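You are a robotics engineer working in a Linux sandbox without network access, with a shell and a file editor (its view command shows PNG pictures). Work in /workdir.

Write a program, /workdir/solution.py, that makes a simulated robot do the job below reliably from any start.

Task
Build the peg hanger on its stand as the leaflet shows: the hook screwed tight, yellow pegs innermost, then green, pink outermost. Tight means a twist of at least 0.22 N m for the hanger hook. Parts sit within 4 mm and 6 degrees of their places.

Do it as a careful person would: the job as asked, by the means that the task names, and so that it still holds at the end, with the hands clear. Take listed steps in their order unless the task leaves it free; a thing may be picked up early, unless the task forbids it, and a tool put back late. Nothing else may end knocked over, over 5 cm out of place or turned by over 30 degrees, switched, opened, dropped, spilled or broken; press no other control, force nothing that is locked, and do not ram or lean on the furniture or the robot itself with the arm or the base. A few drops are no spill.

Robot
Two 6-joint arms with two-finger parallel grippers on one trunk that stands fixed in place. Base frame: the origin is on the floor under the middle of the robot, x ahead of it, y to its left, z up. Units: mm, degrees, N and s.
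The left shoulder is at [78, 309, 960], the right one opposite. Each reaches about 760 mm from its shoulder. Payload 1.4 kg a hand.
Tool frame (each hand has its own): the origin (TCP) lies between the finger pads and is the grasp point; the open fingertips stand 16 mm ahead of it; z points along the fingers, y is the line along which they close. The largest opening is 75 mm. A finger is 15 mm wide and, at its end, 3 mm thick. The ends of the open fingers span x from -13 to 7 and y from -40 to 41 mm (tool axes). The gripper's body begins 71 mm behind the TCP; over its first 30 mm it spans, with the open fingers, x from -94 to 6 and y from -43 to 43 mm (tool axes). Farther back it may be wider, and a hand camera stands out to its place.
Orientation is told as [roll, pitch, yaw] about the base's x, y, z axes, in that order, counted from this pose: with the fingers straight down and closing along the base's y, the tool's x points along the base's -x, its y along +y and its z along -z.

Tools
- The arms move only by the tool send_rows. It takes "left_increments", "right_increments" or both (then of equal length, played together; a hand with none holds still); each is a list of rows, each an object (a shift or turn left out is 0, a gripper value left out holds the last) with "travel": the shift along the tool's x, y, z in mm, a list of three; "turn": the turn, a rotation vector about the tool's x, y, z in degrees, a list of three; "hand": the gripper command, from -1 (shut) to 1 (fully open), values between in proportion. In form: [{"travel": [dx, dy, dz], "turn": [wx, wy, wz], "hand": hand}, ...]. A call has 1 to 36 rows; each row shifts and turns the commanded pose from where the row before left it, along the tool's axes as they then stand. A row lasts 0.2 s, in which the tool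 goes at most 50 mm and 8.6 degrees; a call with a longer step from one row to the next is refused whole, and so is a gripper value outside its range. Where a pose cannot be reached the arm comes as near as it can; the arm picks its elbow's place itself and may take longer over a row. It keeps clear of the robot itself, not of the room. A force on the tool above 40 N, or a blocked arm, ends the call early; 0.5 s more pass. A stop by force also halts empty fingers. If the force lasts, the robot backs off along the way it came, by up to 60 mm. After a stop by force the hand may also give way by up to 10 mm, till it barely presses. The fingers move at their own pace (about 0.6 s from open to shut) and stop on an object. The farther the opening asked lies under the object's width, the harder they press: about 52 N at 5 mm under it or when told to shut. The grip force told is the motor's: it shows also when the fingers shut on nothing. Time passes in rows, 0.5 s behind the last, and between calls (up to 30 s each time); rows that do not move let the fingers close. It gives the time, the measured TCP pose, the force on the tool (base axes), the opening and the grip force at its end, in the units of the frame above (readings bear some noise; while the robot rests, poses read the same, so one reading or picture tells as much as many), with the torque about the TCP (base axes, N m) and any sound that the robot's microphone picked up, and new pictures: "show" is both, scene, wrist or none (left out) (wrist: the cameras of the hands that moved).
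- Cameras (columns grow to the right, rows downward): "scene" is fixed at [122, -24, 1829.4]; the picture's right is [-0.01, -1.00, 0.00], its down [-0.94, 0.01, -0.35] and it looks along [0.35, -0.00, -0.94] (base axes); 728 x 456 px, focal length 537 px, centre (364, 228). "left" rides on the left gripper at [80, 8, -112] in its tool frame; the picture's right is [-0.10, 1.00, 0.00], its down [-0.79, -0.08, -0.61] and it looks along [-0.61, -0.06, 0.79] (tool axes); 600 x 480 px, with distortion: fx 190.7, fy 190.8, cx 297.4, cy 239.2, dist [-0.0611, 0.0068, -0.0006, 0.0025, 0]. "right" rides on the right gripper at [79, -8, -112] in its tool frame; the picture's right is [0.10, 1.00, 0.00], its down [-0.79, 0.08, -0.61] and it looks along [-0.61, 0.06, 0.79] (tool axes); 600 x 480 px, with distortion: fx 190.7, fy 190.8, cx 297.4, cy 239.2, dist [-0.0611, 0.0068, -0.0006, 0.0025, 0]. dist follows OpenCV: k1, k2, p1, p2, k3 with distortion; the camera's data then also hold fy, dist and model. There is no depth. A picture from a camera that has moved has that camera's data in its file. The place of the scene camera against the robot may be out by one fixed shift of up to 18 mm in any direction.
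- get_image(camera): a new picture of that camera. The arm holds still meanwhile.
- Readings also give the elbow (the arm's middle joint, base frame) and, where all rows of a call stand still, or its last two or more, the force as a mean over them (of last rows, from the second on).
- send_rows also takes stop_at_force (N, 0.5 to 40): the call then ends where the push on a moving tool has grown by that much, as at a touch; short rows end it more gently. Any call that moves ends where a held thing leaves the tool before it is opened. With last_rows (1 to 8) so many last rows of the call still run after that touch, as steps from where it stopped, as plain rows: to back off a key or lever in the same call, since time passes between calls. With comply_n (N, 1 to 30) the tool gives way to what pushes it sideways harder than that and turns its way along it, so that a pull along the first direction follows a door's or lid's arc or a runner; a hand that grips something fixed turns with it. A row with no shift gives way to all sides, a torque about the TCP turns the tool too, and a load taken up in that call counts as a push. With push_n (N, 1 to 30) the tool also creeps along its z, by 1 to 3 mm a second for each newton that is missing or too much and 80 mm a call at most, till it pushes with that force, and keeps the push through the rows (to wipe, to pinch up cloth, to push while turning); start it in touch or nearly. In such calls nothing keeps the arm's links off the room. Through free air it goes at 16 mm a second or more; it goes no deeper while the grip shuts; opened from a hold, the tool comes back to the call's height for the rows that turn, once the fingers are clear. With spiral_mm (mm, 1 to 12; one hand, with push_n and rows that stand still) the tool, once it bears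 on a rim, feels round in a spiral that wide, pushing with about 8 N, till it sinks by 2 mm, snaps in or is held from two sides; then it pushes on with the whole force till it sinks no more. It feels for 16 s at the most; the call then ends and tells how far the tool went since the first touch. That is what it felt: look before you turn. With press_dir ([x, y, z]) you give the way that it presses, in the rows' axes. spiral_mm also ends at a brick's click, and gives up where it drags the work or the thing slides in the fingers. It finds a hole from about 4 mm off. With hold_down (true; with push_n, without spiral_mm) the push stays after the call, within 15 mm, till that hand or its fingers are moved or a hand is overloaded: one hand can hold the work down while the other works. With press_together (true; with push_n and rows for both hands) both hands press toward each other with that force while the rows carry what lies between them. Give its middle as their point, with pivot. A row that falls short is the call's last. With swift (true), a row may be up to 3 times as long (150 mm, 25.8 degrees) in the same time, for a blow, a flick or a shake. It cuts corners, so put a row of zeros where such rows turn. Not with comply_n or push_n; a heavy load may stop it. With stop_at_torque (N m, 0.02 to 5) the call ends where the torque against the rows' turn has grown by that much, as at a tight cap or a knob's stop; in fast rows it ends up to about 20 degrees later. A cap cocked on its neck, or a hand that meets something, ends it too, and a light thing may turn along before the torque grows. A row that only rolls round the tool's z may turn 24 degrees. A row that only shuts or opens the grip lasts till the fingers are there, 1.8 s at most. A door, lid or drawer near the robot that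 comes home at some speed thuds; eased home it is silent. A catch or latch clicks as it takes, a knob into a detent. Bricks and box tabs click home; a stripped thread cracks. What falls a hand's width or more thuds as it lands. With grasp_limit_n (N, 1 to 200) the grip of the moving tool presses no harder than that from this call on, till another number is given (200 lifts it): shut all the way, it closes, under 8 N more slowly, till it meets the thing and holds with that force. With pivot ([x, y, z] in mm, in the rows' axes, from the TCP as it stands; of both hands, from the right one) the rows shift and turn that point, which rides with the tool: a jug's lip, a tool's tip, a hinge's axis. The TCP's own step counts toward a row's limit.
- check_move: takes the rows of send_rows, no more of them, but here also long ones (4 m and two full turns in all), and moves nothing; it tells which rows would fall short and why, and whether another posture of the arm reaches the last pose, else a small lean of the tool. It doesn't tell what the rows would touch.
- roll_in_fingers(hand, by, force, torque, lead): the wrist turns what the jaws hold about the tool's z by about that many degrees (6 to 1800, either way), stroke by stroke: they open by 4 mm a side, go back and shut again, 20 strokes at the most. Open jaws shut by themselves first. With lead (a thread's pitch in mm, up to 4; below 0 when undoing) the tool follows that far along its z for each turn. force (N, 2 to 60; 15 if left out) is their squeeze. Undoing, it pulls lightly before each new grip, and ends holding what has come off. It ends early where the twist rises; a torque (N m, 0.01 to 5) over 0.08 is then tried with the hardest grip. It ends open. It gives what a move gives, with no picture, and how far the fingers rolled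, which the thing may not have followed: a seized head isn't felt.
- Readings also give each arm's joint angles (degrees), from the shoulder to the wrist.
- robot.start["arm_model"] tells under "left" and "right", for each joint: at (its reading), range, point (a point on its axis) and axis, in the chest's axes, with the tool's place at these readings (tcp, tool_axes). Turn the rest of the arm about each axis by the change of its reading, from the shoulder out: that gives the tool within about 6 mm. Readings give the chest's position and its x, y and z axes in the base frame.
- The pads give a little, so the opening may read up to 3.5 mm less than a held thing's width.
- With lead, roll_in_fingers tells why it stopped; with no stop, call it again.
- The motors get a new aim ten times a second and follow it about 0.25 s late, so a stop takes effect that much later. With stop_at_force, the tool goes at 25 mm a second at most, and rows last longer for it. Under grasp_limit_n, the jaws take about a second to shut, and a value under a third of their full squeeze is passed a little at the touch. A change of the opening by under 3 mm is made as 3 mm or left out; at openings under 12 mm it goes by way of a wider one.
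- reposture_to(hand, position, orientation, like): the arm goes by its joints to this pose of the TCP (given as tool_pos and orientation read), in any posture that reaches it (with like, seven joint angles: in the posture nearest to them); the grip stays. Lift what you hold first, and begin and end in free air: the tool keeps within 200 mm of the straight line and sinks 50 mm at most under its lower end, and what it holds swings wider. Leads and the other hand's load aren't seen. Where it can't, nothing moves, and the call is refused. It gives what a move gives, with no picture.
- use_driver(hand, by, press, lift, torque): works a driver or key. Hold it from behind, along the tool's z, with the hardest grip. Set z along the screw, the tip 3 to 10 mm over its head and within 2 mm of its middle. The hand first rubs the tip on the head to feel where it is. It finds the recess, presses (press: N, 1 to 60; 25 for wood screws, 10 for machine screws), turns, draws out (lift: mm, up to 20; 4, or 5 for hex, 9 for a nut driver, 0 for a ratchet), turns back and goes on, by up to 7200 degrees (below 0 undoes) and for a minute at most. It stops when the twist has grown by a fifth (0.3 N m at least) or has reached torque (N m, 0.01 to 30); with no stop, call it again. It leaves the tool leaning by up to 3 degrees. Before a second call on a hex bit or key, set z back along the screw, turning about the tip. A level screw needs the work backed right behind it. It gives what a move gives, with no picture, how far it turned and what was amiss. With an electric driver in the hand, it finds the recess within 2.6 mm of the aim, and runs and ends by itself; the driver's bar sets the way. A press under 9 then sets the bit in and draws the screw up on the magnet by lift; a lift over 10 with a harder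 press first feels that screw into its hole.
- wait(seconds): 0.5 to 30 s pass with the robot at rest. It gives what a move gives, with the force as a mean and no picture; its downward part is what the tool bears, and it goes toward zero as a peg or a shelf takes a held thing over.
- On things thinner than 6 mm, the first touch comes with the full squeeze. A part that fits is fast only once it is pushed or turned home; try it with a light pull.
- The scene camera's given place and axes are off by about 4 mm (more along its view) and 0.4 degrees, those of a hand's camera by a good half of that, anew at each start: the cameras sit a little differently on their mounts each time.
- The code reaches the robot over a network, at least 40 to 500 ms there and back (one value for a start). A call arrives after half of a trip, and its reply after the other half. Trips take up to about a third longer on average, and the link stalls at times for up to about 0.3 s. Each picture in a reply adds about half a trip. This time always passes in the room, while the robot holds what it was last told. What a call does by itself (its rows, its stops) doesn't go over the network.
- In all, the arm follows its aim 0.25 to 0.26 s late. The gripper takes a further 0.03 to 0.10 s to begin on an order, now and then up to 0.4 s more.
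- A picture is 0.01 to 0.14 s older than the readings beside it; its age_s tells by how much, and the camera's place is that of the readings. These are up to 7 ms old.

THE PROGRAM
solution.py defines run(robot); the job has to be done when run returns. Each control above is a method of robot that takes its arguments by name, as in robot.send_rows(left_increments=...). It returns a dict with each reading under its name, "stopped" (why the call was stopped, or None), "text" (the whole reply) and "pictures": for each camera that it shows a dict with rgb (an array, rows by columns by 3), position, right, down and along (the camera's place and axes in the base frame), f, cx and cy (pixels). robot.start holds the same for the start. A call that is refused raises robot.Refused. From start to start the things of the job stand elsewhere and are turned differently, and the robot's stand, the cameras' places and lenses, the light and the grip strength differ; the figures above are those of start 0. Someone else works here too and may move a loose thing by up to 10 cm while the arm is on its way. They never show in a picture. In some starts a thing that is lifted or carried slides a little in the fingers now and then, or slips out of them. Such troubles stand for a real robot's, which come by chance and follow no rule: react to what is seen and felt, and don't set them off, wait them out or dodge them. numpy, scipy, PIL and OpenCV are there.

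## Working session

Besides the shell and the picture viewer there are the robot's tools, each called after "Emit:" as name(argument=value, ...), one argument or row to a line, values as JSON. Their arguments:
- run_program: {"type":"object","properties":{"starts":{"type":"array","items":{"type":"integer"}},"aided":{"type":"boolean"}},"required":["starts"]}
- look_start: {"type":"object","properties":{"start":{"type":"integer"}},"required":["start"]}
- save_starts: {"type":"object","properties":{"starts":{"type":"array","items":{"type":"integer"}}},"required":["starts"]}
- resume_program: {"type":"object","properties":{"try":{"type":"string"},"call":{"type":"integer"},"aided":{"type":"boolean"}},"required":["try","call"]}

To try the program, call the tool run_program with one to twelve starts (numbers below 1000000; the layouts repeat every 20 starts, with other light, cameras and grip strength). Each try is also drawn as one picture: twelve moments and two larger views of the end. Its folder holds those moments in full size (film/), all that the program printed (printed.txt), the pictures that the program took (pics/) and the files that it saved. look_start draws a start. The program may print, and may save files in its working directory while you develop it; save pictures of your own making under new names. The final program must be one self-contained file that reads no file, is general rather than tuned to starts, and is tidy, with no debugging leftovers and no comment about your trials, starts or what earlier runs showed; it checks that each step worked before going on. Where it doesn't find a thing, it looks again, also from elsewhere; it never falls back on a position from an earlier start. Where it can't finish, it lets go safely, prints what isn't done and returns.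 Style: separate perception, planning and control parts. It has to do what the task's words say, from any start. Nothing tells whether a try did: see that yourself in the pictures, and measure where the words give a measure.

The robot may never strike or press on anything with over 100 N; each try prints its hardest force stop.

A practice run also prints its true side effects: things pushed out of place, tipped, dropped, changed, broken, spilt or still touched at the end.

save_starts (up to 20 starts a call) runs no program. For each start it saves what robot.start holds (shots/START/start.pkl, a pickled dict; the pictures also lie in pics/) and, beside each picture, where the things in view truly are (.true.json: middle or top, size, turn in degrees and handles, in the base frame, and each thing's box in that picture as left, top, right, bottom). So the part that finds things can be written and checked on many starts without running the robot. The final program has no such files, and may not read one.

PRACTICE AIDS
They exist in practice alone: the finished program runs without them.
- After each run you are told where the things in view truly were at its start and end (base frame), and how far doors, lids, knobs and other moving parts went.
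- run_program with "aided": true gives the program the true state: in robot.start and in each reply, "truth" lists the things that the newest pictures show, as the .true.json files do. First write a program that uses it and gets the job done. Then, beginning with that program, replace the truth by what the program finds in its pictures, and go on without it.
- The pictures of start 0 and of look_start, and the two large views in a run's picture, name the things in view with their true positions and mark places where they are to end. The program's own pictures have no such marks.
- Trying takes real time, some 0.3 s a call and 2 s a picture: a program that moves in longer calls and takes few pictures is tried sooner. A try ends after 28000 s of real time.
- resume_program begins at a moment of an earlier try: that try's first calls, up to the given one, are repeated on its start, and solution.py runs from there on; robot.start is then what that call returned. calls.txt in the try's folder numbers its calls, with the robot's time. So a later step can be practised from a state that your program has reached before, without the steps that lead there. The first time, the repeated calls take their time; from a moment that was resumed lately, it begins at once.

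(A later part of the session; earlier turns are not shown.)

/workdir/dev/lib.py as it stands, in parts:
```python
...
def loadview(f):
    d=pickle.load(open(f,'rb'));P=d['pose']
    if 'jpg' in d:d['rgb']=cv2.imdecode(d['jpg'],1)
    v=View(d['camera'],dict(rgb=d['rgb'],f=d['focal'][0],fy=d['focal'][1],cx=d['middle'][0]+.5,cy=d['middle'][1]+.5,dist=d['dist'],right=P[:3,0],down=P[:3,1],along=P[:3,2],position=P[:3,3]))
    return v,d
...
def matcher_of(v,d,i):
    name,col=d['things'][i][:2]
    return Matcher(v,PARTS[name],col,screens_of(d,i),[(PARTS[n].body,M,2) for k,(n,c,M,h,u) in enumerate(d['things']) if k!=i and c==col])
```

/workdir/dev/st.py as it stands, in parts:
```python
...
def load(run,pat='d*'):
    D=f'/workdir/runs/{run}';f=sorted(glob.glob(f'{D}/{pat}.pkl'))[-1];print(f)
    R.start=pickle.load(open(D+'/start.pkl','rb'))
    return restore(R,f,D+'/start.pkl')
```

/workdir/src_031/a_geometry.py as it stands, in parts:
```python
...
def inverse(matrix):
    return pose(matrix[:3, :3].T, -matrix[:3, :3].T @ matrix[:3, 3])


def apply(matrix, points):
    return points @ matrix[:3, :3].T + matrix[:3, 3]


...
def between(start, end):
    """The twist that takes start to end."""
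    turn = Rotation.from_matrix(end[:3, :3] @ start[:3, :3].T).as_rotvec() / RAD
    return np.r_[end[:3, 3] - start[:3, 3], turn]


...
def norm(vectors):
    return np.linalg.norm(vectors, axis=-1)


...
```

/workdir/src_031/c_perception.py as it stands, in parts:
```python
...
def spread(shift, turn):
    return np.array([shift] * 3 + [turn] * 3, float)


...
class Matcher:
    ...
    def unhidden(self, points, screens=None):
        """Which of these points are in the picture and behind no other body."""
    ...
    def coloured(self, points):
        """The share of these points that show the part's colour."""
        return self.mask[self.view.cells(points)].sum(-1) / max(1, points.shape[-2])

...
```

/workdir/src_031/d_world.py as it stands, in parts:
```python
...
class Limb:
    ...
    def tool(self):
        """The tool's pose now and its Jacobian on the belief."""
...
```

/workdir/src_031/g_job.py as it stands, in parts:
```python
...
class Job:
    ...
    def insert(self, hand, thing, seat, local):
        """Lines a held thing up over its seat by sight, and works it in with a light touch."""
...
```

```bash
cd /workdir && awk '/put_the_arms_into_the_hub_5/{p=1} p' runs/032_start104/log.txt | grep -v "miss " | cut -c1-170 | head -120; grep -n "DUMP\|PLAN" runs/032_start104/log.txt | sed -n 1,50p | cut -c1-170
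```

```text
[335] DUMP d0130_put_the_arms_into_the_hub_5 call 130 real 245 cpu 33
[335] PLAN blue arm right -1.64 19.70 [361.63 -41.17 761.52] [596.91  60.43 861.35] True [ 0.48  0.51 -0.72]
   see #52 | stand 0.87/0.8/137 2.0 X8 | arm 0.89/1.0/155 1.8 X3 | arm 0.96/0.2/46 0.9 X6
[356] pick [ -3.17  13.81 -39.53   0.07   0.54  -0.1 ] [-0.84  0.23  0.4   0.26  0.1  -0.18]
   see #53 | stand 0.86/0.9/150 1.5 X2 | arm 0.78/1.0/146 0.7 X1 | arm 0.78/0.2/35 0.7 X1
[360] pick [ 0.8   0.84 -3.84  0.03 -0.03  0.04] [-1.08  0.29  0.43  0.31  0.2  -0.25]
   see #54 | stand 0.85/0.9/151 0.2 X1 | arm 0.77/1.0/143 0.9 X0 | arm 0.74/0.2/34 0.6 X1
[364] pick [ 1.78  0.86  0.28 -0.09 -0.1  -0.18] [-1.11  0.26  0.48  0.34  0.21 -0.28]
[367] shut 19.20 19.70
   see #55 | stand 0.89/0.8/128 0.9 X1 | arm 0.90/0.5/98 14.5 X96
[370] grip [ -5.15   0.88   2.59  -0.65 -10.06   0.03]
[370] PLAN blue arm right -3.39 20.10 [358.71 -55.46 788.62] [596.53  60.34 861.45] True [ 0.57  0.58 -0.58]
   see #56 | stand 0.92/0.2/92 3.0 X15 | hub 0.79/0.8/182 1.6 X3 | arm 0.81/0.9/411 0.9 X2 | arm 0.81/0.9/366 1.8 X6 | arm 0.87/0.7/106 1.5 X2
   see #57 | stand 0.89/0.3/120 1.1 X10 | hub 0.83/0.8/177 0.9 X2 | arm 0.88/0.9/399 0.8 X4 | arm 0.86/0.9/357 0.6 X1 | arm 0.90/0.6/105 3.2 X6
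[386] hover [-3.22 -0.17 23.78] [-0.03  0.28  0.59]
   see #58 | stand 0.89/0.3/111 1.1 X11 | hub 0.72/0.8/178 1.3 X2 | arm 0.85/0.9/401 0.6 X2 | arm 0.85/0.9/370 0.3 X2 | arm 0.91/0.7/109 3.6 X3
[389] hover [-2.43  0.85 26.32] [-0.29  0.56  0.2 ]
   see #59 | stand 0.89/0.3/111 0.9 X8 | hub 0.71/0.8/179 1.3 X2 | arm 0.86/0.9/402 1.1 X2 | arm 0.79/0.9/371 0.9 X1 | arm 0.92/0.7/110 2.8 X2
[393] hover [-2.37  0.37 25.17] [-0.21  0.74 -0.04]
   see #60 | stand 0.90/0.3/112 0.9 X8 | hub 0.78/0.8/180 1.3 X2 | arm 0.87/0.9/402 0.6 X1 | arm 0.85/0.9/375 0.4 X5 | arm 0.89/0.7/109 1.7 X2
[400] hover [-2.54  0.29 25.81] [-0.29  0.52  0.08]
   see #61 | stand 0.89/0.3/116 1.2 X6 | hub 0.86/0.7/179 0.9 X24 | arm 0.84/0.9/401 0.4 X2 | arm 0.83/0.9/380 0.6 X8 | arm 0.94/0.6/95 0.6 X1
[404] sink 0 [ 1.   -0.63 19.67] [ 2.65 -2.57  0.11] [ 1.61  1.3  -4.63 -2.26  2.08 -0.17]
   see #62 | stand 0.85/0.3/116 0.8 X5 | hub 0.83/0.8/195 0.8 X16 | arm 0.83/0.9/409 1.2 X2 | arm 0.86/0.9/396 0.5 X3 | arm 0.92/0.6/90 1.9 X2
[408] sink 0 [ 3.28 -1.06 20.72] [-1.72  1.67 -0.27] [ 0.62  0.38 -0.41 -0.35  0.07 -0.15]
   see #63 | stand 0.86/0.2/104 2.0 X7 | hub 0.80/0.8/195 0.2 X1 | arm 0.86/0.8/394 1.8 X4 | arm 0.86/0.9/401 0.2 X2 | arm 0.93/0.6/83 0.2 X1
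[411] sink 1 [ 8.63  1.6  18.55] [ 0.65 -0.93  0.  ] [ 0.11  0.67  0.11 -0.07 -0.17  0.18]
   see #64 | stand 0.89/0.3/105 1.8 X5 | hub 0.81/0.8/185 0.7 X1 | arm 0.84/0.9/411 0.3 X2 | arm 0.83/0.9/383 1.3 X2 | arm 0.86/0.6/97 0.3 X0
[415] hover [-0.9 -0.6 25.5] [-0.19  0.56 -0.18]
   see #65 | stand 0.89/0.3/114 1.0 X2 | hub 0.90/0.7/181 0.4 X13 | arm 0.86/0.8/402 0.6 X1 | arm 0.86/0.9/368 0.6 X2 | arm 0.89/0.5/70 0.8 X1
[419] sink 0 [ 1.9  -1.48 20.1 ] [ 2.27 -2.17  2.35] [ 1.47  0.68 -3.8  -1.73  1.76 -0.4 ]
   see #66 | stand 0.86/0.3/117 0.1 X2 | hub 0.82/0.8/191 0.4 X2 | arm 0.83/0.9/408 0.5 X1 | arm 0.83/0.9/373 0.7 X1 | arm 0.91/0.6/94 1.6 X3
[422] sink 0 [ 1.41 -1.76 20.35] [-0.03  0.17  2.01] [ 1.2   0.4  -2.54 -1.21  1.12 -0.45]
   see #67 | stand 0.91/0.3/116 0.6 X1 | hub 0.86/0.8/188 0.6 X5 | arm 0.87/0.9/408 0.8 X1 | arm 0.86/0.9/398 0.3 X1 | arm 0.94/0.6/95 0.6 X1
[426] sink 1 [ 1.63 -0.5  20.27] [ 1.14 -1.   -1.57] [ 2.19  0.37 -4.33 -2.16  1.84 -0.9 ]
   see #68 | stand 0.87/0.3/98 1.2 X4 | hub 0.88/0.8/196 1.4 X16 | arm 0.80/0.9/408 0.6 X1 | arm 0.82/0.9/399 1.4 X4 | arm 0.88/0.7/111 0.6 X10
[433] hover [ 2.13  1.2  27.51] [-2.02  2.05 -0.35]
   see #69 | stand 0.91/0.3/107 0.9 X3 | hub 0.80/0.8/182 0.9 X1 | arm 0.81/0.9/407 0.4 X1 | arm 0.86/0.9/382 0.6 X2 | arm 0.86/0.6/100 0.6 X1
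[440] hover [-2.04 -0.33 25.74] [-0.32  0.71 -0.11]
   see #70 | stand 0.91/0.3/98 1.4 X3 | hub 0.76/0.8/191 0.8 X1 | arm 0.79/0.9/412 0.4 X0 | arm 0.83/0.9/384 0.5 X2 | arm 0.88/0.6/97 0.3 X0
[447] hover [-1.09 -0.47 27.1 ] [-0.43  0.39 -0.01]
   see #71 | stand 0.87/0.3/114 0.6 X3 | hub 0.86/0.8/187 0.5 X1 | arm 0.88/0.9/404 0.8 X1 | arm 0.81/0.9/387 0.1 X1 | arm 0.95/0.6/93 0.8 X1
[451] sink 0 [ 1.35 -0.78 20.26] [ 0.69 -0.53  0.13] [ 0.35  0.03 -0.35 -0.26  0.05 -0.17]
   see #72 | stand 0.88/0.3/112 0.5 X3 | hub 0.84/0.8/188 0.5 X1 | arm 0.91/0.9/404 0.8 X1 | arm 0.87/0.9/389 1.0 X8 | arm 0.93/0.6/95 0.2 X0
[454] sink 0 [ 1.08 -1.22 20.11] [ 0.48 -0.43  0.08] [ 0.48 -0.05 -0.48 -0.35  0.08 -0.29]
   see #73 | stand 0.88/0.2/102 0.6 X2 | hub 0.86/0.7/190 0.3 X3 | arm 0.86/0.9/406 0.1 X0 | arm 0.85/0.9/393 0.7 X1 | arm 0.92/0.6/92 0.2 X0
[457] sink 1 [ 6.08 -2.5  20.53] [ 1.18 -1.54 -0.13] [ 0.85  0.42 -1.97 -0.95  0.83 -0.2 ]
   see #74 | stand 0.87/0.3/99 0.7 X2 | hub 0.76/0.8/193 1.0 X5 | arm 0.80/0.9/413 1.0 X2 | arm 0.82/0.9/393 0.5 X3 | arm 0.88/0.7/105 0.3 X0
[464] hover [ 0.65 -1.45 27.33] [-1.08  1.23 -0.18]
   see #75 | stand 0.91/0.3/100 0.7 X2 | hub 0.78/0.8/190 0.8 X1 | arm 0.82/0.9/407 0.2 X0 | arm 0.82/0.9/384 0.3 X1 | arm 0.90/0.6/102 0.2 X0
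[468] hover [-0.77  0.2  26.47] [-0.26  0.54  0.08]
   see #76 | stand 0.91/0.3/108 1.0 X3 | hub 0.86/0.7/181 0.6 X7 | arm 0.88/0.8/391 1.1 X2 | arm 0.87/0.9/354 0.6 X1 | arm 0.93/0.6/97 0.7 X1
[472] sink 0 [ 2.49 -0.97 20.33] [ 1.4  -1.9   4.18] [ 0.98  0.27 -2.4  -0.95  1.3  -0.24]
   see #77 | stand 0.88/0.3/109 1.4 X2 | hub 0.80/0.7/186 0.5 X2 | arm 0.83/0.8/405 0.2 X1 | arm 0.84/0.9/368 0.6 X1 | arm 0.89/0.6/91 0.7 X0
[476] sink 0 [ 4.05 -2.22 20.44] [ 0.02 -0.07  3.81] [ 0.5   0.21 -1.18 -0.54  0.63 -0.15]
   see #78 | stand 0.89/0.3/112 0.5 X2 | hub 0.87/0.8/191 0.3 X1 | arm 0.87/0.9/399 1.3 X2 | arm 0.79/0.9/400 0.5 X1 | arm 0.93/0.6/92 0.1 X3
[480] sink 1 [ 2.07 -1.47 20.54] [ 0.1  -0.26 -3.23] [ 1.12 -0.63 -0.84 -0.5   0.35 -0.83]
   see #79 | stand 0.91/0.3/107 0.9 X2 | hub 0.81/0.8/192 0.3 X1 | arm 0.83/0.9/404 0.5 X0 | arm 0.84/0.9/387 0.3 X3 | arm 0.87/0.7/110 0.3 X0
[484] hover [-0.8   0.57 24.25] [-0.78  0.99 -0.07]
   see #80 | stand 0.88/0.3/106 1.1 X1 | hub 0.82/0.8/190 0.2 X9 | arm 0.89/0.9/404 0.1 X0 | arm 0.85/0.9/396 0.5 X1 | arm 0.94/0.6/95 0.1 X0
[488] sink 0 [ 4.02 -0.25 20.56] [ 1.63 -2.02  0.12] [ 0.81  0.86 -3.1  -1.37  1.47  0.03]
   see #81 | stand 0.86/0.3/107 1.1 X3 | hub 0.84/0.8/192 0.7 X8 | arm 0.82/0.9/407 0.6 X0 | arm 0.86/0.9/401 0.7 X2 | arm 0.94/0.6/90 0.1 X1
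[491] sink 0 [ 4.28 -0.68 20.62] [-0.89  0.82 -0.06] [-0.14  0.45 -0.24 -0.17  0.04  0.16]
   see #82 | stand 0.89/0.3/115 1.6 X2 | hub 0.76/0.8/186 0.5 X13 | arm 0.89/0.9/403 0.2 X0 | arm 0.84/0.9/383 0.5 X4 | arm 0.89/0.7/105 0.5 X0
[495] sink 1 [-0.19  0.61 19.83] [ 1.68 -1.89 -0.14] [ 0.46  1.65 -3.75 -1.76  1.71  0.44]
[495] SETBACK the blue arm does not go in
[495] DUMP d0201_put_the_arms_into_the_hub_6 call 201 real 362 cpu 46
[498] PLAN blue arm right -3.10 20.00 [597.84  59.68 894.68] [600.4   64.7  855.41] True [ 0.55  0.55 -0.63]
   see #83 | stand 0.85/0.2/65 1.3 X5 | hub 0.90/0.8/202 1.1 X15 | arm 0.79/0.9/417 0.3 X1 | arm 0.86/0.9/402 0.6 X2 | arm 0.89/0.6/107 0.5 X2
   see #84 | stand 0.89/0.3/106 1.0 X2 | hub 0.81/0.8/186 0.3 X0 | arm 0.84/0.9/403 0.5 X0 | arm 0.84/0.9/383 0.4 X0 | arm 0.92/0.7/110 0.2 X1
[508] hover [-2.07  1.3  24.65] [-0.58  0.75  0.1 ]
   see #85 | stand 0.90/0.3/101 0.7 X2 | hub 0.75/0.8/190 0.4 X0 | arm 0.81/0.9/406 0.3 X0 | arm 0.83/0.9/383 0.6 X1 | arm 0.90/0.7/111 0.4 X1
[511] hover [-1.42  0.63 26.56] [-0.38  0.69 -0.01]
   see #86 | stand 0.89/0.3/108 0.4 X0 | hub 0.83/0.8/192 0.1 X2 | arm 0.87/0.8/401 0.7 X1 | arm 0.85/0.9/392 0.1 X2 | arm 0.96/0.6/93 0.4 X1
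[516] sink 0 [ 3.62 -0.38 20.62] [ 0.97 -1.09  0.64] [ 0.87 -0.16 -1.22 -0.53  0.55 -0.47]
   see #87 | stand 0.89/0.3/109 0.9 X2 | hub 0.82/0.7/191 0.4 X0 | arm 0.84/0.9/410 0.5 X1 | arm 0.85/0.9/393 0.2 X0 | arm 0.93/0.6/92 0.1 X0
[518] sink 0 [ 3.37 -1.97 20.67] [ 0.34 -0.55  0.23] [ 0.77 -0.29 -0.89 -0.44  0.36 -0.53]
   see #88 | stand 0.92/0.3/109 0.5 X0 | hub 0.82/0.8/191 0.3 X1 | arm 0.84/0.9/405 0.1 X0 | arm 0.84/0.9/393 0.4 X1 | arm 0.93/0.6/91 0.1 X0
[521] sink 1 [ 2.52 -1.61 20.6 ] [ 0.08 -0.36  0.23] [ 0.61 -0.5  -0.45 -0.27  0.08 -0.62]
   see #89 | stand 0.88/0.3/101 1.0 X1 | hub 0.75/0.8/193 0.5 X1 | arm 0.82/0.9/411 0.7 X1 | arm 0.85/0.9/390 0.1 X2 | arm 0.88/0.6/99 0.4 X2
[525] hover [ 0.12 -1.37 25.91] [-0.55  0.84 -0.13]
   see #90 | stand 0.87/0.3/109 1.7 X2 | hub 0.85/0.7/183 0.4 X6 | arm 0.85/0.8/401 0.3 X0 | arm 0.88/0.9/373 0.4 X2 | arm 0.93/0.6/95 0.4 X1
[530] sink 0 [ 2.15 -0.6  20.54] [ 1.11 -1.48  2.31] [ 0.84  0.48 -2.3  -0.86  1.29 -0.07]
   see #91 | stand 0.87/0.3/110 0.5 X1 | hub 0.81/0.8/193 0.3 X2 | arm 0.82/0.8/403 0.7 X1 | arm 0.82/0.9/378 0.4 X1 | arm 0.91/0.6/93 0.0 X0
[533] sink 0 [ 2.81 -1.7  20.51] [0.06 0.19 2.32] [ 0.75  0.08 -1.28 -0.58  0.65 -0.31]
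   see #92 | stand 0.91/0.3/108 0.5 X0 | hub 0.84/0.7/189 0.2 X1 | arm 0.84/0.9/410 0.9 X2 | arm 0.80/0.9/399 0.3 X2 | arm 0.93/0.6/95 0.5 X1
[536] sink 1 [ 2.24 -2.66 20.66] [ 0.13 -0.53 -2.24] [ 0.37  0.53 -1.24 -0.51  0.67  0.1 ]
   see #93 | stand 0.88/0.3/100 0.5 X0 | hub 0.79/0.8/194 0.4 X1 | arm 0.79/0.9/407 0.5 X0 | arm 0.82/0.9/390 0.6 X3 | arm 0.88/0.6/100 0.2 X0
[544] hover [-0.21  0.1  26.2 ] [-0.8   0.94  0.15]
   see #94 | stand 0.85/0.4/133 0.3 X2 | hub 0.86/0.8/178 0.5 X1 | arm 0.86/0.9/401 0.4 X2 | arm 0.81/0.9/361 0.7 X1 | arm 0.77/0.3/53 0.3 X6
[548] sink 0 [-5.14 -0.04 12.03] [-0.53  0.98  0.84] [ 0.81 -0.86  0.06 -0.06 -0.08 -0.72]
   see #95 | stand 0.92/0.3/96 0.6 X1 | hub 0.73/0.8/192 0.7 X1 | arm 0.83/0.9/413 0.2 X1 | arm 0.83/0.9/383 1.1 X3 | arm 0.89/0.7/109 0.2 X1
[555] hover [-1.48 -0.09 28.67] [-0.24  0.39 -0.15]
   see #96 | stand 0.88/0.3/109 1.2 X1 | hub 0.82/0.7/185 0.4 X1 | arm 0.86/0.8/391 1.0 X2 | arm 0.85/0.9/360 0.3 X2 | arm 0.95/0.6/96 0.3 X1
[559] sink 0 [ 3.22 -0.05 20.52] [ 0.72 -0.97  4.38] [ 0.22  0.28 -0.69 -0.35  0.26 -0.02]
   see #97 | stand 0.90/0.3/104 0.6 X1 | hub 0.80/0.7/187 0.3 X0 | arm 0.83/0.8/399 0.3 X0 | arm 0.81/0.9/369 0.6 X3 | arm 0.94/0.6/93 0.1 X1
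[562] sink 0 [ 4.44 -0.19 20.5 ] [ 1.   -1.06  4.22] [ 0.18  0.54 -0.96 -0.54  0.35  0.07]
   see #98 | stand 0.89/0.3/115 1.3 X2 | hub 0.84/0.8/190 0.4 X1 | arm 0.88/0.9/387 1.0 X1 | arm 0.78/0.8/385 0.9 X2 | arm 0.87/0.6/91 0.3 X1
[567] sink 1 [ 0.66 -4.88 20.57] [ 0.08 -1.26 -4.16] [ 0.21  0.78 -1.34 -0.53  0.73  0.31]
   see #99 | stand 0.88/0.3/105 0.7 X2 | hub 0.77/0.8/192 0.4 X2 | arm 0.80/0.9/405 0.6 X1 | arm 0.83/0.9/383 1.0 X3 | arm 0.92/0.7/110 0.4 X1
[574] hover [-1.13  1.2  25.29] [-0.75  1.14  0.33]
   see #100 | stand 0.91/0.2/94 0.7 X0 | hub 0.86/0.8/194 0.6 X1 | arm 0.81/0.9/409 0.5 X0 | arm 0.83/0.9/393 0.7 X3 | arm 0.88/0.6/101 0.1 X0
[578] hover [ 0.54  0.17 28.43] [-0.41  0.69  0.08]
   see #101 | stand 0.92/0.2/104 1.1 X1 | hub 0.83/0.8/191 0.2 X4 | arm 0.88/0.8/402 0.3 X0 | arm 0.88/0.9/395 0.6 X5 | arm 0.94/0.6/95 0.3 X0
[582] sink 0 [ 5.09 -0.35 20.58] [ 1.61 -1.86  0.2 ] [ 0.39  0.63 -2.1  -0.99  0.96  0.1 ]
[582] SETBACK the blue arm does not go in
[582] DUMP d0244_put_the_arms_into_the_hub_7 call 244 real 425 cpu 53
[585] PLAN blue arm right -3.42 20.00 [602.82  66.85 886.88] [599.88  64.86 856.82] True [ 0.55  0.56 -0.62]
   see #102 | stand 0.87/0.2/79 0.7 X1 | hub 0.89/0.8/196 0.3 X5 | arm 0.83/0.9/413 0.4 X0 | arm 0.80/0.9/390 0.6 X2 | arm 0.89/0.7/111 0.4 X2
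   see #103 | stand 0.91/0.3/100 0.6 X0 | hub 0.75/0.8/190 0.4 X0 | arm 0.82/0.9/404 0.1 X1 | arm 0.83/0.9/380 0.8 X1 | arm 0.91/0.7/109 0.2 X1
[592] hover [-1.82  0.56 27.38] [-0.2   0.4   0.33]
   see #104 | stand 0.91/0.2/94 0.6 X1 | hub 0.77/0.8/192 0.8 X1 | arm 0.81/0.9/408 0.4 X1 | arm 0.83/0.9/382 0.4 X1 | arm 0.89/0.6/102 0.2 X1
[596] hover [-0.75 -0.07 28.19] [-0.27  0.32  0.08]
   see #105 | stand 0.88/0.2/102 1.4 X1 | hub 0.86/0.7/187 0.7 X11 | arm 0.87/0.8/405 0.8 X1 | arm 0.87/0.9/393 1.1 X5 | arm 0.93/0.6/97 0.1 X1
[600] sink 0 [ 4.87 -1.9  20.53] [ 2.06 -2.54  0.43] [ 0.88  0.6  -3.04 -1.46  1.4  -0.14]
   see #106 | stand 0.85/0.3/101 0.9 X1 | hub 0.83/0.8/194 0.7 X7 | arm 0.77/0.9/414 0.6 X1 | arm 0.79/0.9/386 0.5 X2 | arm 0.86/0.6/102 0.1 X0
[607] hover [-0.2  -0.94 27.28] [-1.65  1.6   0.2 ]
   see #107 | stand 0.90/0.2/105 1.7 X1 | hub 0.80/0.7/186 0.3 X2 | arm 0.86/0.8/399 0.7 X1 | arm 0.85/0.9/370 0.2 X2 | arm 0.90/0.6/83 0.1 X0
[612] sink 0 [ 4.15 -0.24 20.65] [ 1.28 -1.56  2.9 ] [ 0.73  0.04 -1.43 -0.65  0.64 -0.32]
   see #108 | stand 0.84/0.2/105 1.1 X3 | hub 0.82/0.7/191 0.4 X2 | arm 0.84/0.8/399 0.3 X1 | arm 0.85/0.9/387 0.6 X3 | arm 0.89/0.5/72 0.2 X1
1:[0] DUMP d0000_find_the_parts_1 call 0 real 0 cpu 1
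48:[72] DUMP d0023_put_the_hub_on_the_stand_1 call 23 real 84 cpu 15
49:[72] PLAN white hub left -4.07 9.40 [688.46 189.77 739.34] [535.33  -2.49 824.98] True [ 0.67 -0.19 -0.71]
75:[122] DUMP d0045_put_the_arms_into_the_hub_1 call 45 real 115 cpu 18
76:[122] PLAN blue arm left -5.09 29.80 [410.9  331.49 777.03] [400.   -40.   759.77] False [-0.02 -0.03 -1.  ]
93:[164] DUMP d0061_put_the_arms_into_the_hub_2 call 61 real 143 cpu 21
94:[164] PLAN blue arm left -1.57 19.70 [400.89 -42.23 761.04] [594.76 -65.13 861.25] True [ 0.44 -0.45 -0.78]
128:[234] DUMP d0090_put_the_arms_into_the_hub_3 call 90 real 186 cpu 26
129:[234] PLAN blue arm left -2.16 29.80 [450.44 304.43 776.83] [475.05  58.99 870.14] True [ 0.23 -0.25 -0.94]
156:[289] DUMP d0113_put_the_arms_into_the_hub_4 call 113 real 221 cpu 29
157:[289] PLAN blue arm left -5.24 29.80 [492.04 277.03 776.44] [360.   -40.   759.77] False [-0.   -0.31 -0.95]
174:[335] DUMP d0130_put_the_arms_into_the_hub_5 call 130 real 245 cpu 33
175:[335] PLAN blue arm right -1.64 19.70 [361.63 -41.17 761.52] [596.91  60.43 861.35] True [ 0.48  0.51 -0.72]
189:[370] PLAN blue arm right -3.39 20.10 [358.71 -55.46 788.62] [596.53  60.34 861.45] True [ 0.57  0.58 -0.58]
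262:[495] DUMP d0201_put_the_arms_into_the_hub_6 call 201 real 362 cpu 46
263:[498] PLAN blue arm right -3.10 20.00 [597.84  59.68 894.68] [600.4   64.7  855.41] True [ 0.55  0.55 -0.63]
314:[582] DUMP d0244_put_the_arms_into_the_hub_7 call 244 real 425 cpu 53
315:[585] PLAN blue arm right -3.42 20.00 [602.82  66.85 886.88] [599.88  64.86 856.82] True [ 0.55  0.56 -0.62]
367:[669] DUMP d0288_put_the_arms_into_the_hub_8 call 288 real 488 cpu 61
381:[727] PLAN blue arm right -1.62 19.70 [ 446.44 -510.12  760.49] [598.14  62.25 859.33] True [ 0.49  0.49 -0.72]
436:[824] DUMP d0349_put_the_arms_into_the_hub_9 call 349 real 590 cpu 78
437:[827] PLAN blue arm right -3.72 20.10 [596.22  61.7  880.52] [599.14  64.77 858.71] True [ 0.57  0.54 -0.62]
494:[917] DUMP d0395_put_the_arms_into_the_hub_10 call 395 real 659 cpu 87
495:[920] PLAN blue arm right -4.00 20.00 [601.76  64.87 896.98] [600.48  65.06 857.21] True [ 0.56  0.54 -0.63]
549:[1010] DUMP d0439_put_the_arms_into_the_hub_11 call 439 real 721 cpu 93
563:[1066] PLAN blue arm right -1.78 19.70 [ 445.14 -507.53  760.99] [599.22  63.77 859.35] True [ 0.44  0.44 -0.78]
589:[1121] DUMP d0478_put_the_arms_into_the_hub_12 call 478 real 778 cpu 104
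590:[1121] PLAN blue arm left -4.63 29.80 [533.96 250.07 775.9 ] [400.   -80.   759.77] False [ 0.33 -0.33 -0.88]
611:[1180] DUMP d0499_put_the_arms_into_the_hub_13 call 499 real 806 cpu 107
612:[1180] PLAN blue arm right -1.33 19.70 [400.48 -79.67 759.96] [473.94 -61.17 863.53] True [ 0.28  0.29 -0.92]
647:[1259] DUMP d0529_check_the_arms_1 call 529 real 850 cpu 112
666:[1292] DUMP d0539_put_the_hook_on_the_hub_1 call 539 real 863 cpu 114
667:[1292] PLAN white hook left -1.09 44 [646.6  342.39 739.58] [534.63  -0.18 874.3 ] True [ 0.7   0.02 -0.72]
697:[1353] DUMP d0564_screw_the_hook_tight_1 call 564 real 902 cpu 118
885:[1984] DUMP d0757_hang_the_yellow_pegs_1 call 757 real 1261 cpu 138
886:[1984] PLAN yellow peg left -3.08 22.20 [ 456.39 -229.26  843.57] [586.53  46.09 875.06] True [ 0.57 -0.66 -0.49]
922:[2063] DUMP d0787_hang_the_yellow_pegs_2 call 787 real 1300 cpu 142
923:[2063] PLAN yellow peg right -2.30 22.20 [ 554.86 -366.88  842.79] [580.87 -49.06 875.54] True [ 0.5   0.5  -0.71]
968:[2163] DUMP d0825_hang_the_yellow_pegs_3 call 825 real 1343 cpu 146
969:[2163] PLAN yellow peg right -2.01 22.20 [ 503.04 -366.76  843.23] [483.75  51.84 873.94] True [ 0.64  0.15 -0.76]
997:[2221] PLAN yellow peg right -2.49 23.10 [ 503.83 -367.48  936.18] [483.85  51.78 873.91] True [ 0.51  0.36 -0.78]
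1016:[2257] DUMP d0862_hang_the_yellow_pegs_4 call 862 real 1386 cpu 152
1017:[2257] PLAN yellow peg right -1.61 22.20 [ 454.1  -366.08  843.81] [483.79 -45.07 875.65] True [ 0.16  0.55 -0.82]
1048:[2326] PLAN yellow peg right -2.42 23.00 [ 455.1  -369.    937.06] [483.74 -44.9  875.69] True [ 0.16  0.56 -0.81]
1066:[2359] DUMP d0901_hang_the_green_pegs_1 call 901 real 1431 cpu 157
1067:[2359] PLAN green peg left -3.68 22.20 [ 505.3  -228.01  842.8 ] [610.54  78.56 874.33] True [ 0.63 -0.65 -0.42]
1105:[2451] DUMP d0933_hang_the_green_pegs_2 call 933 real 1472 cpu 162
1106:[2451] PLAN green peg right -2.78 22.20 [ 453.65 -319.31  843.86] [608.3  -75.61 874.48] True [ 0.54  0.55 -0.64]
1157:[2558] DUMP d0974_hang_the_green_pegs_3 call 974 real 1508 cpu 169
1158:[2558] PLAN green peg right -2.00 22.20 [ 554.83 -229.41  842.35] [454.52  77.56 876.91] True [ 0.44  0.47 -0.77]
```

```bash
cd /workdir && cat dev/vw.py && python3 dev/vw.py 2 3 190,130,410,330 runs/032_start104 60 62 94 97
```

```text
"""usage: vw.py cols scale crop dir n n n...  (n: overlay, nr: raw), crop in 1x upright pixels"""
import sys;sys.path.insert(0,'/workdir/dev')
from lib import *
cols,sc=int(sys.argv[1]),float(sys.argv[2]);c=[int(x) for x in sys.argv[3].split(',')];ims=[];D=sys.argv[4]
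for n in sys.argv[5:]:
    if '.' in n:im=cv2.imread(f'{D}/{n}')[...,::-1];im=cv2.resize(im,None,fx=sc,fy=sc,interpolation=cv2.INTER_CUBIC)
    else:
        v,d=loadview(f"{D}/v{int(n.rstrip('r')):03d}.pkl");im=cv2.resize(d['rgb'],None,fx=sc,fy=sc,interpolation=cv2.INTER_CUBIC)
        for i,(name,col,M,h,u) in enumerate(d['things']):
            if u and n[-1]!='r':
                for p in v.project(apply(M,Matcher(v,PARTS[name],col,screens_of(d,i)).features(M).points)):cv2.circle(im,tuple(np.round(((p+.5)*sc-.5)*16).astype(int)),10,(255,0,0),-1,cv2.LINE_AA,4)
        if v.camera!='scene':im=im[::-1,::-1]
    im=np.ascontiguousarray(im[int(c[1]*sc):int(c[3]*sc),int(c[0]*sc):int(c[2]*sc)]);cv2.putText(im,n,(3,14),0,.5,(255,0,0),1);ims.append(im)
tile(ims,cols,'/workdir/v/a.png')
```

View /workdir/v/a.png

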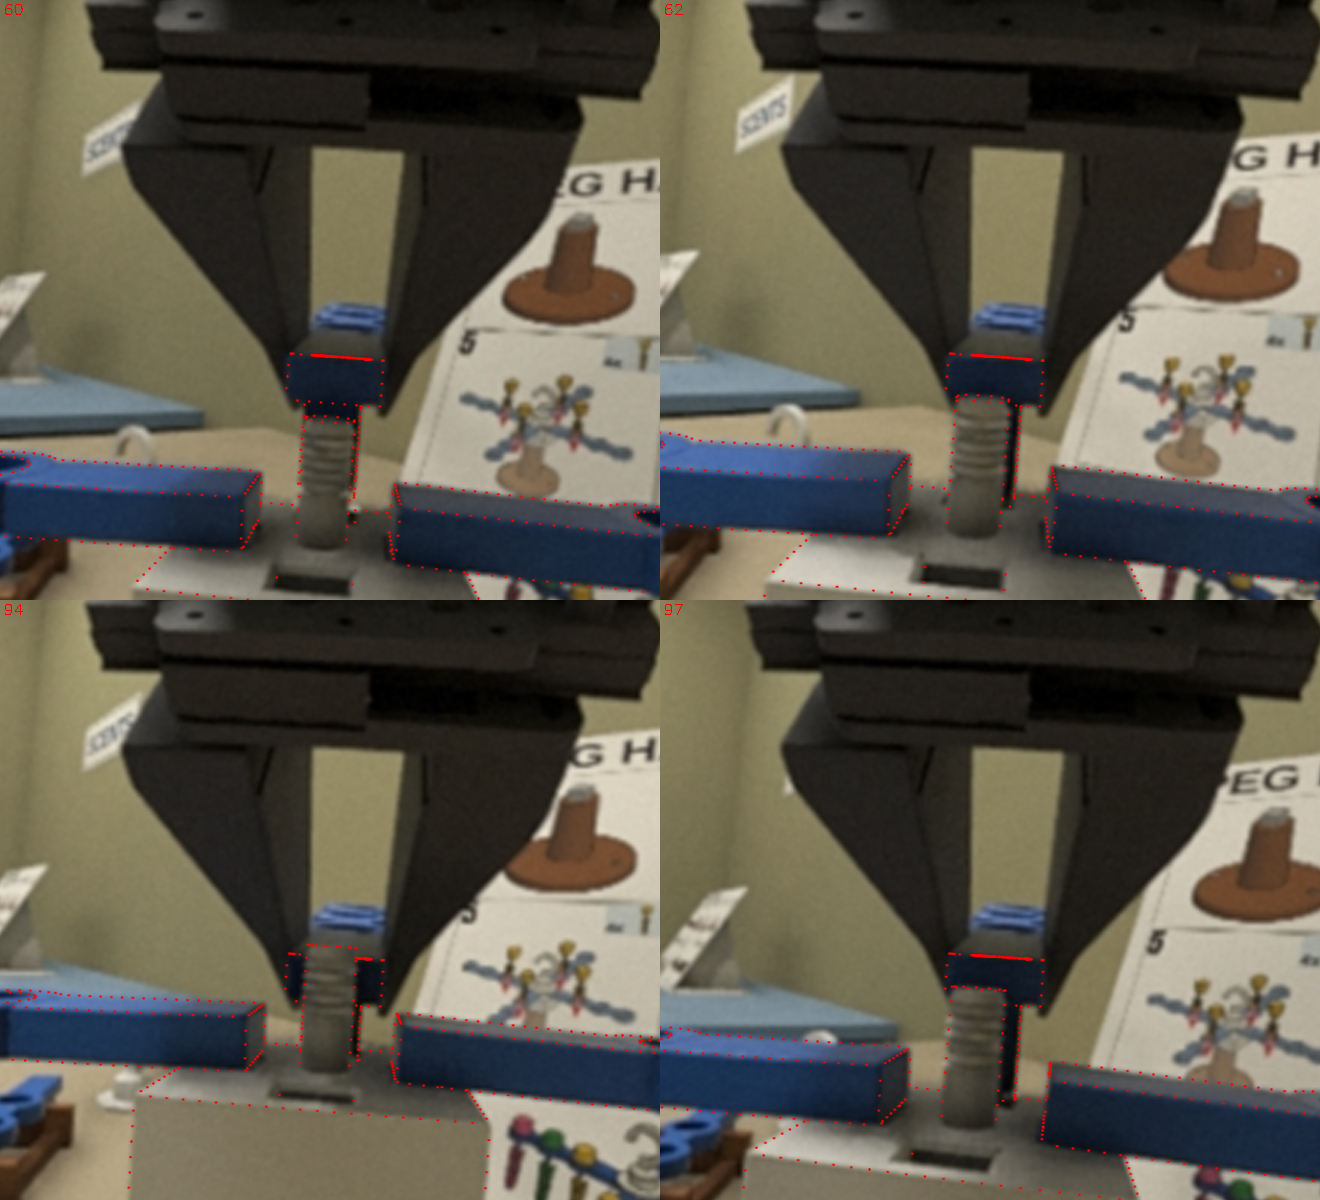

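```bash
cd /workdir && cat > dev/m9.py <<'EOF'
"""jumps of held things between consecutive views"""
import sys,glob;sys.path.insert(0,'/workdir/dev')
from lib import *
def unexplained(m,place,other):
    core=apply(other,m.body.core);core=core[m.unhidden(core)]
    bare=m.unhidden(m.eye+8*(core-m.eye),[(m.body,place,1),*m.alike])
    return m.coloured(core[bare])*bare.sum()/max(1,len(core))
for D in sorted(glob.glob(f'/workdir/runs/{sys.argv[1]}_start*')):
    last=None
    for f in sorted(glob.glob(D+'/v*.pkl')):
        d=pickle.load(open(f,'rb'))
        if d['camera']=='scene':last=None;continue
        T=d['things'];tool=d['tools'][d['camera']][0];i=next((i for i,t in enumerate(T) if t[3]),None)
        if i is not None and last and last[0]==d['camera'] and len(last[1])==len(T):
            old=tool@inverse(last[2])@last[1][i][2]
            if T[i][0]!='peg':
                j=between(old,T[i][2])
                if norm(j[3:])>5:
                    v,d=loadview(f);m=matcher_of(v,d,i);c=np.diag(spread(1,1.5)**2)
                    a,b=m.fit(old,c),m.fit(T[i][2],c*.2)
                    if a and b:print(D[-7:],f[-7:-4],T[i][0],j.round(1),f'old {a.quality:.2f}/{a.evidence:.0f} new {b.quality:.2f}/{b.evidence:.0f} new leaves {unexplained(m,b.pose,a.pose):.2f} old leaves {unexplained(m,a.pose,b.pose):.2f}')
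        last=(d['camera'],T,tool)
EOF
python3 dev/m9.py '03[02]' & python3 dev/m9.py '02[89]' > /tmp/o2; wait; cat /tmp/o2
```

```text
tart103 052 arm [  1.1   0.6 -12.1   6.9   6.7   0.5] old 0.81/108 new 0.92/111 new leaves 0.32 old leaves 0.00
tart104 055 arm [ -1.4   1.4 -13.7 -10.    0.7   0.3] old 0.74/110 new 0.91/109 new leaves 0.30 old leaves 0.00
tart104 130 arm [  0.7   0.5 -12.1  -6.7   6.5  -0. ] old 0.74/107 new 0.93/107 new leaves 0.38 old leaves 0.00
start63 030 arm [ 0.4 -0.2 -6.8  3.9  3.6  0. ] old 0.69/142 new 0.92/146 new leaves 0.00 old leaves 0.00
start80 028 arm [ 1.2 -1.4 -4.8  6.8  6.2 -0.3] old 0.57/142 new 0.70/155 new leaves 0.12 old leaves 0.00
```

```bash
cd /workdir && grep -n "SETBACK" runs/029_start80/log.txt; grep -A22 "see #27 " runs/029_start80/log.txt | grep -v "miss " | cut -c1-150; python3 dev/vw.py 2 3 190,100,410,300 runs/029_start80 27 28 29 30
```

```text
295:[582] SETBACK the white hook is not where it was
1031:[2292] SETBACK no way to bring the pink peg to its place
1046:[2313] SETBACK the pink peg was missed by the fingers
   see #27 | stand - | hub 0.80/0.9/259 0.3 X0 | arm 0.75/0.9/162 1.2 X3
[163] hover [ 0.02  0.11 26.11] [0.36 0.27 0.18]
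   see #28 | stand 0.72/0.1/38 3.7 X22 | hub 0.82/1.0/283 1.4 X6 | arm 0.66/0.9/139 5.3 X792
[166] sink 0 [-2.04 -0.19 20.8 ] [ 6.79  6.87 -0.28] [ 0.45 -1.18  0.    0.22 -0.33 -0.12]
   see #29 | stand 0.91/0.2/81 2.0 X27 | hub 0.83/1.0/247 1.7 X10 | arm 0.33/0.4/31 2.8 X22
[171] sink 0 [-0.12 -0.59  9.09] [ 1.2   1.81 -0.13] [ 0.2  -1.08  1.97 -0.48 -1.63 -0.06]
   see #30 | stand 0.81/0.2/85 2.1 X18 | hub 0.65/1.0/237 0.9 X3 | arm 0.38/0.6/35 2.7 X11
[175] sink 0 [ 1.12 -0.46  4.27] [ 0.02 -0.64  0.63] [-0.07 -2.14  1.21 -0.42 -1.16 -0.77]
   see #31 | stand 0.87/0.2/95 0.6 X6 | hub 0.65/1.0/236 0.2 X1 | arm 0.64/0.4/60 2.1 X22
[178] sink 0 [ 0.65 -0.1   1.68] [-0.37 -0.71  0.6 ] [-0.77 -2.99  1.02 -0.42 -0.95 -1.57]
   see #32 | stand 0.93/0.1/43 1.9 X10 | hub 0.78/1.0/230 0.9 X13 | arm 0.77/0.9/113 1.5 X19
[185] PLACED blue arm [ 5.06 -3.97 -2.72  7.19  8.4  -1.89]
[185] JUDGE blue arm [ 3.44  1.47 12.57] 7.11 False
[185] DUMP d0073_put_the_arms_into_the_hub_2 call 73 real 183 cpu 33
   see #33 | stand 0.93/0.7/104 0.7 X1 | hub 0.67/0.9/85 2.2 X11 | arm 0.86/0.7/85 6.1 X123
   see #34 | stand 0.93/0.7/99 2.9 X4 | hub 0.86/0.8/73 2.6 X8 | arm 0.91/0.9/183 1.9 X1
   see #35 | stand 0.92/0.7/104 2.6 X4 | hub 0.61/1.0/85 1.0 X2 | arm 0.65/0.7/67 0.4 X1
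```

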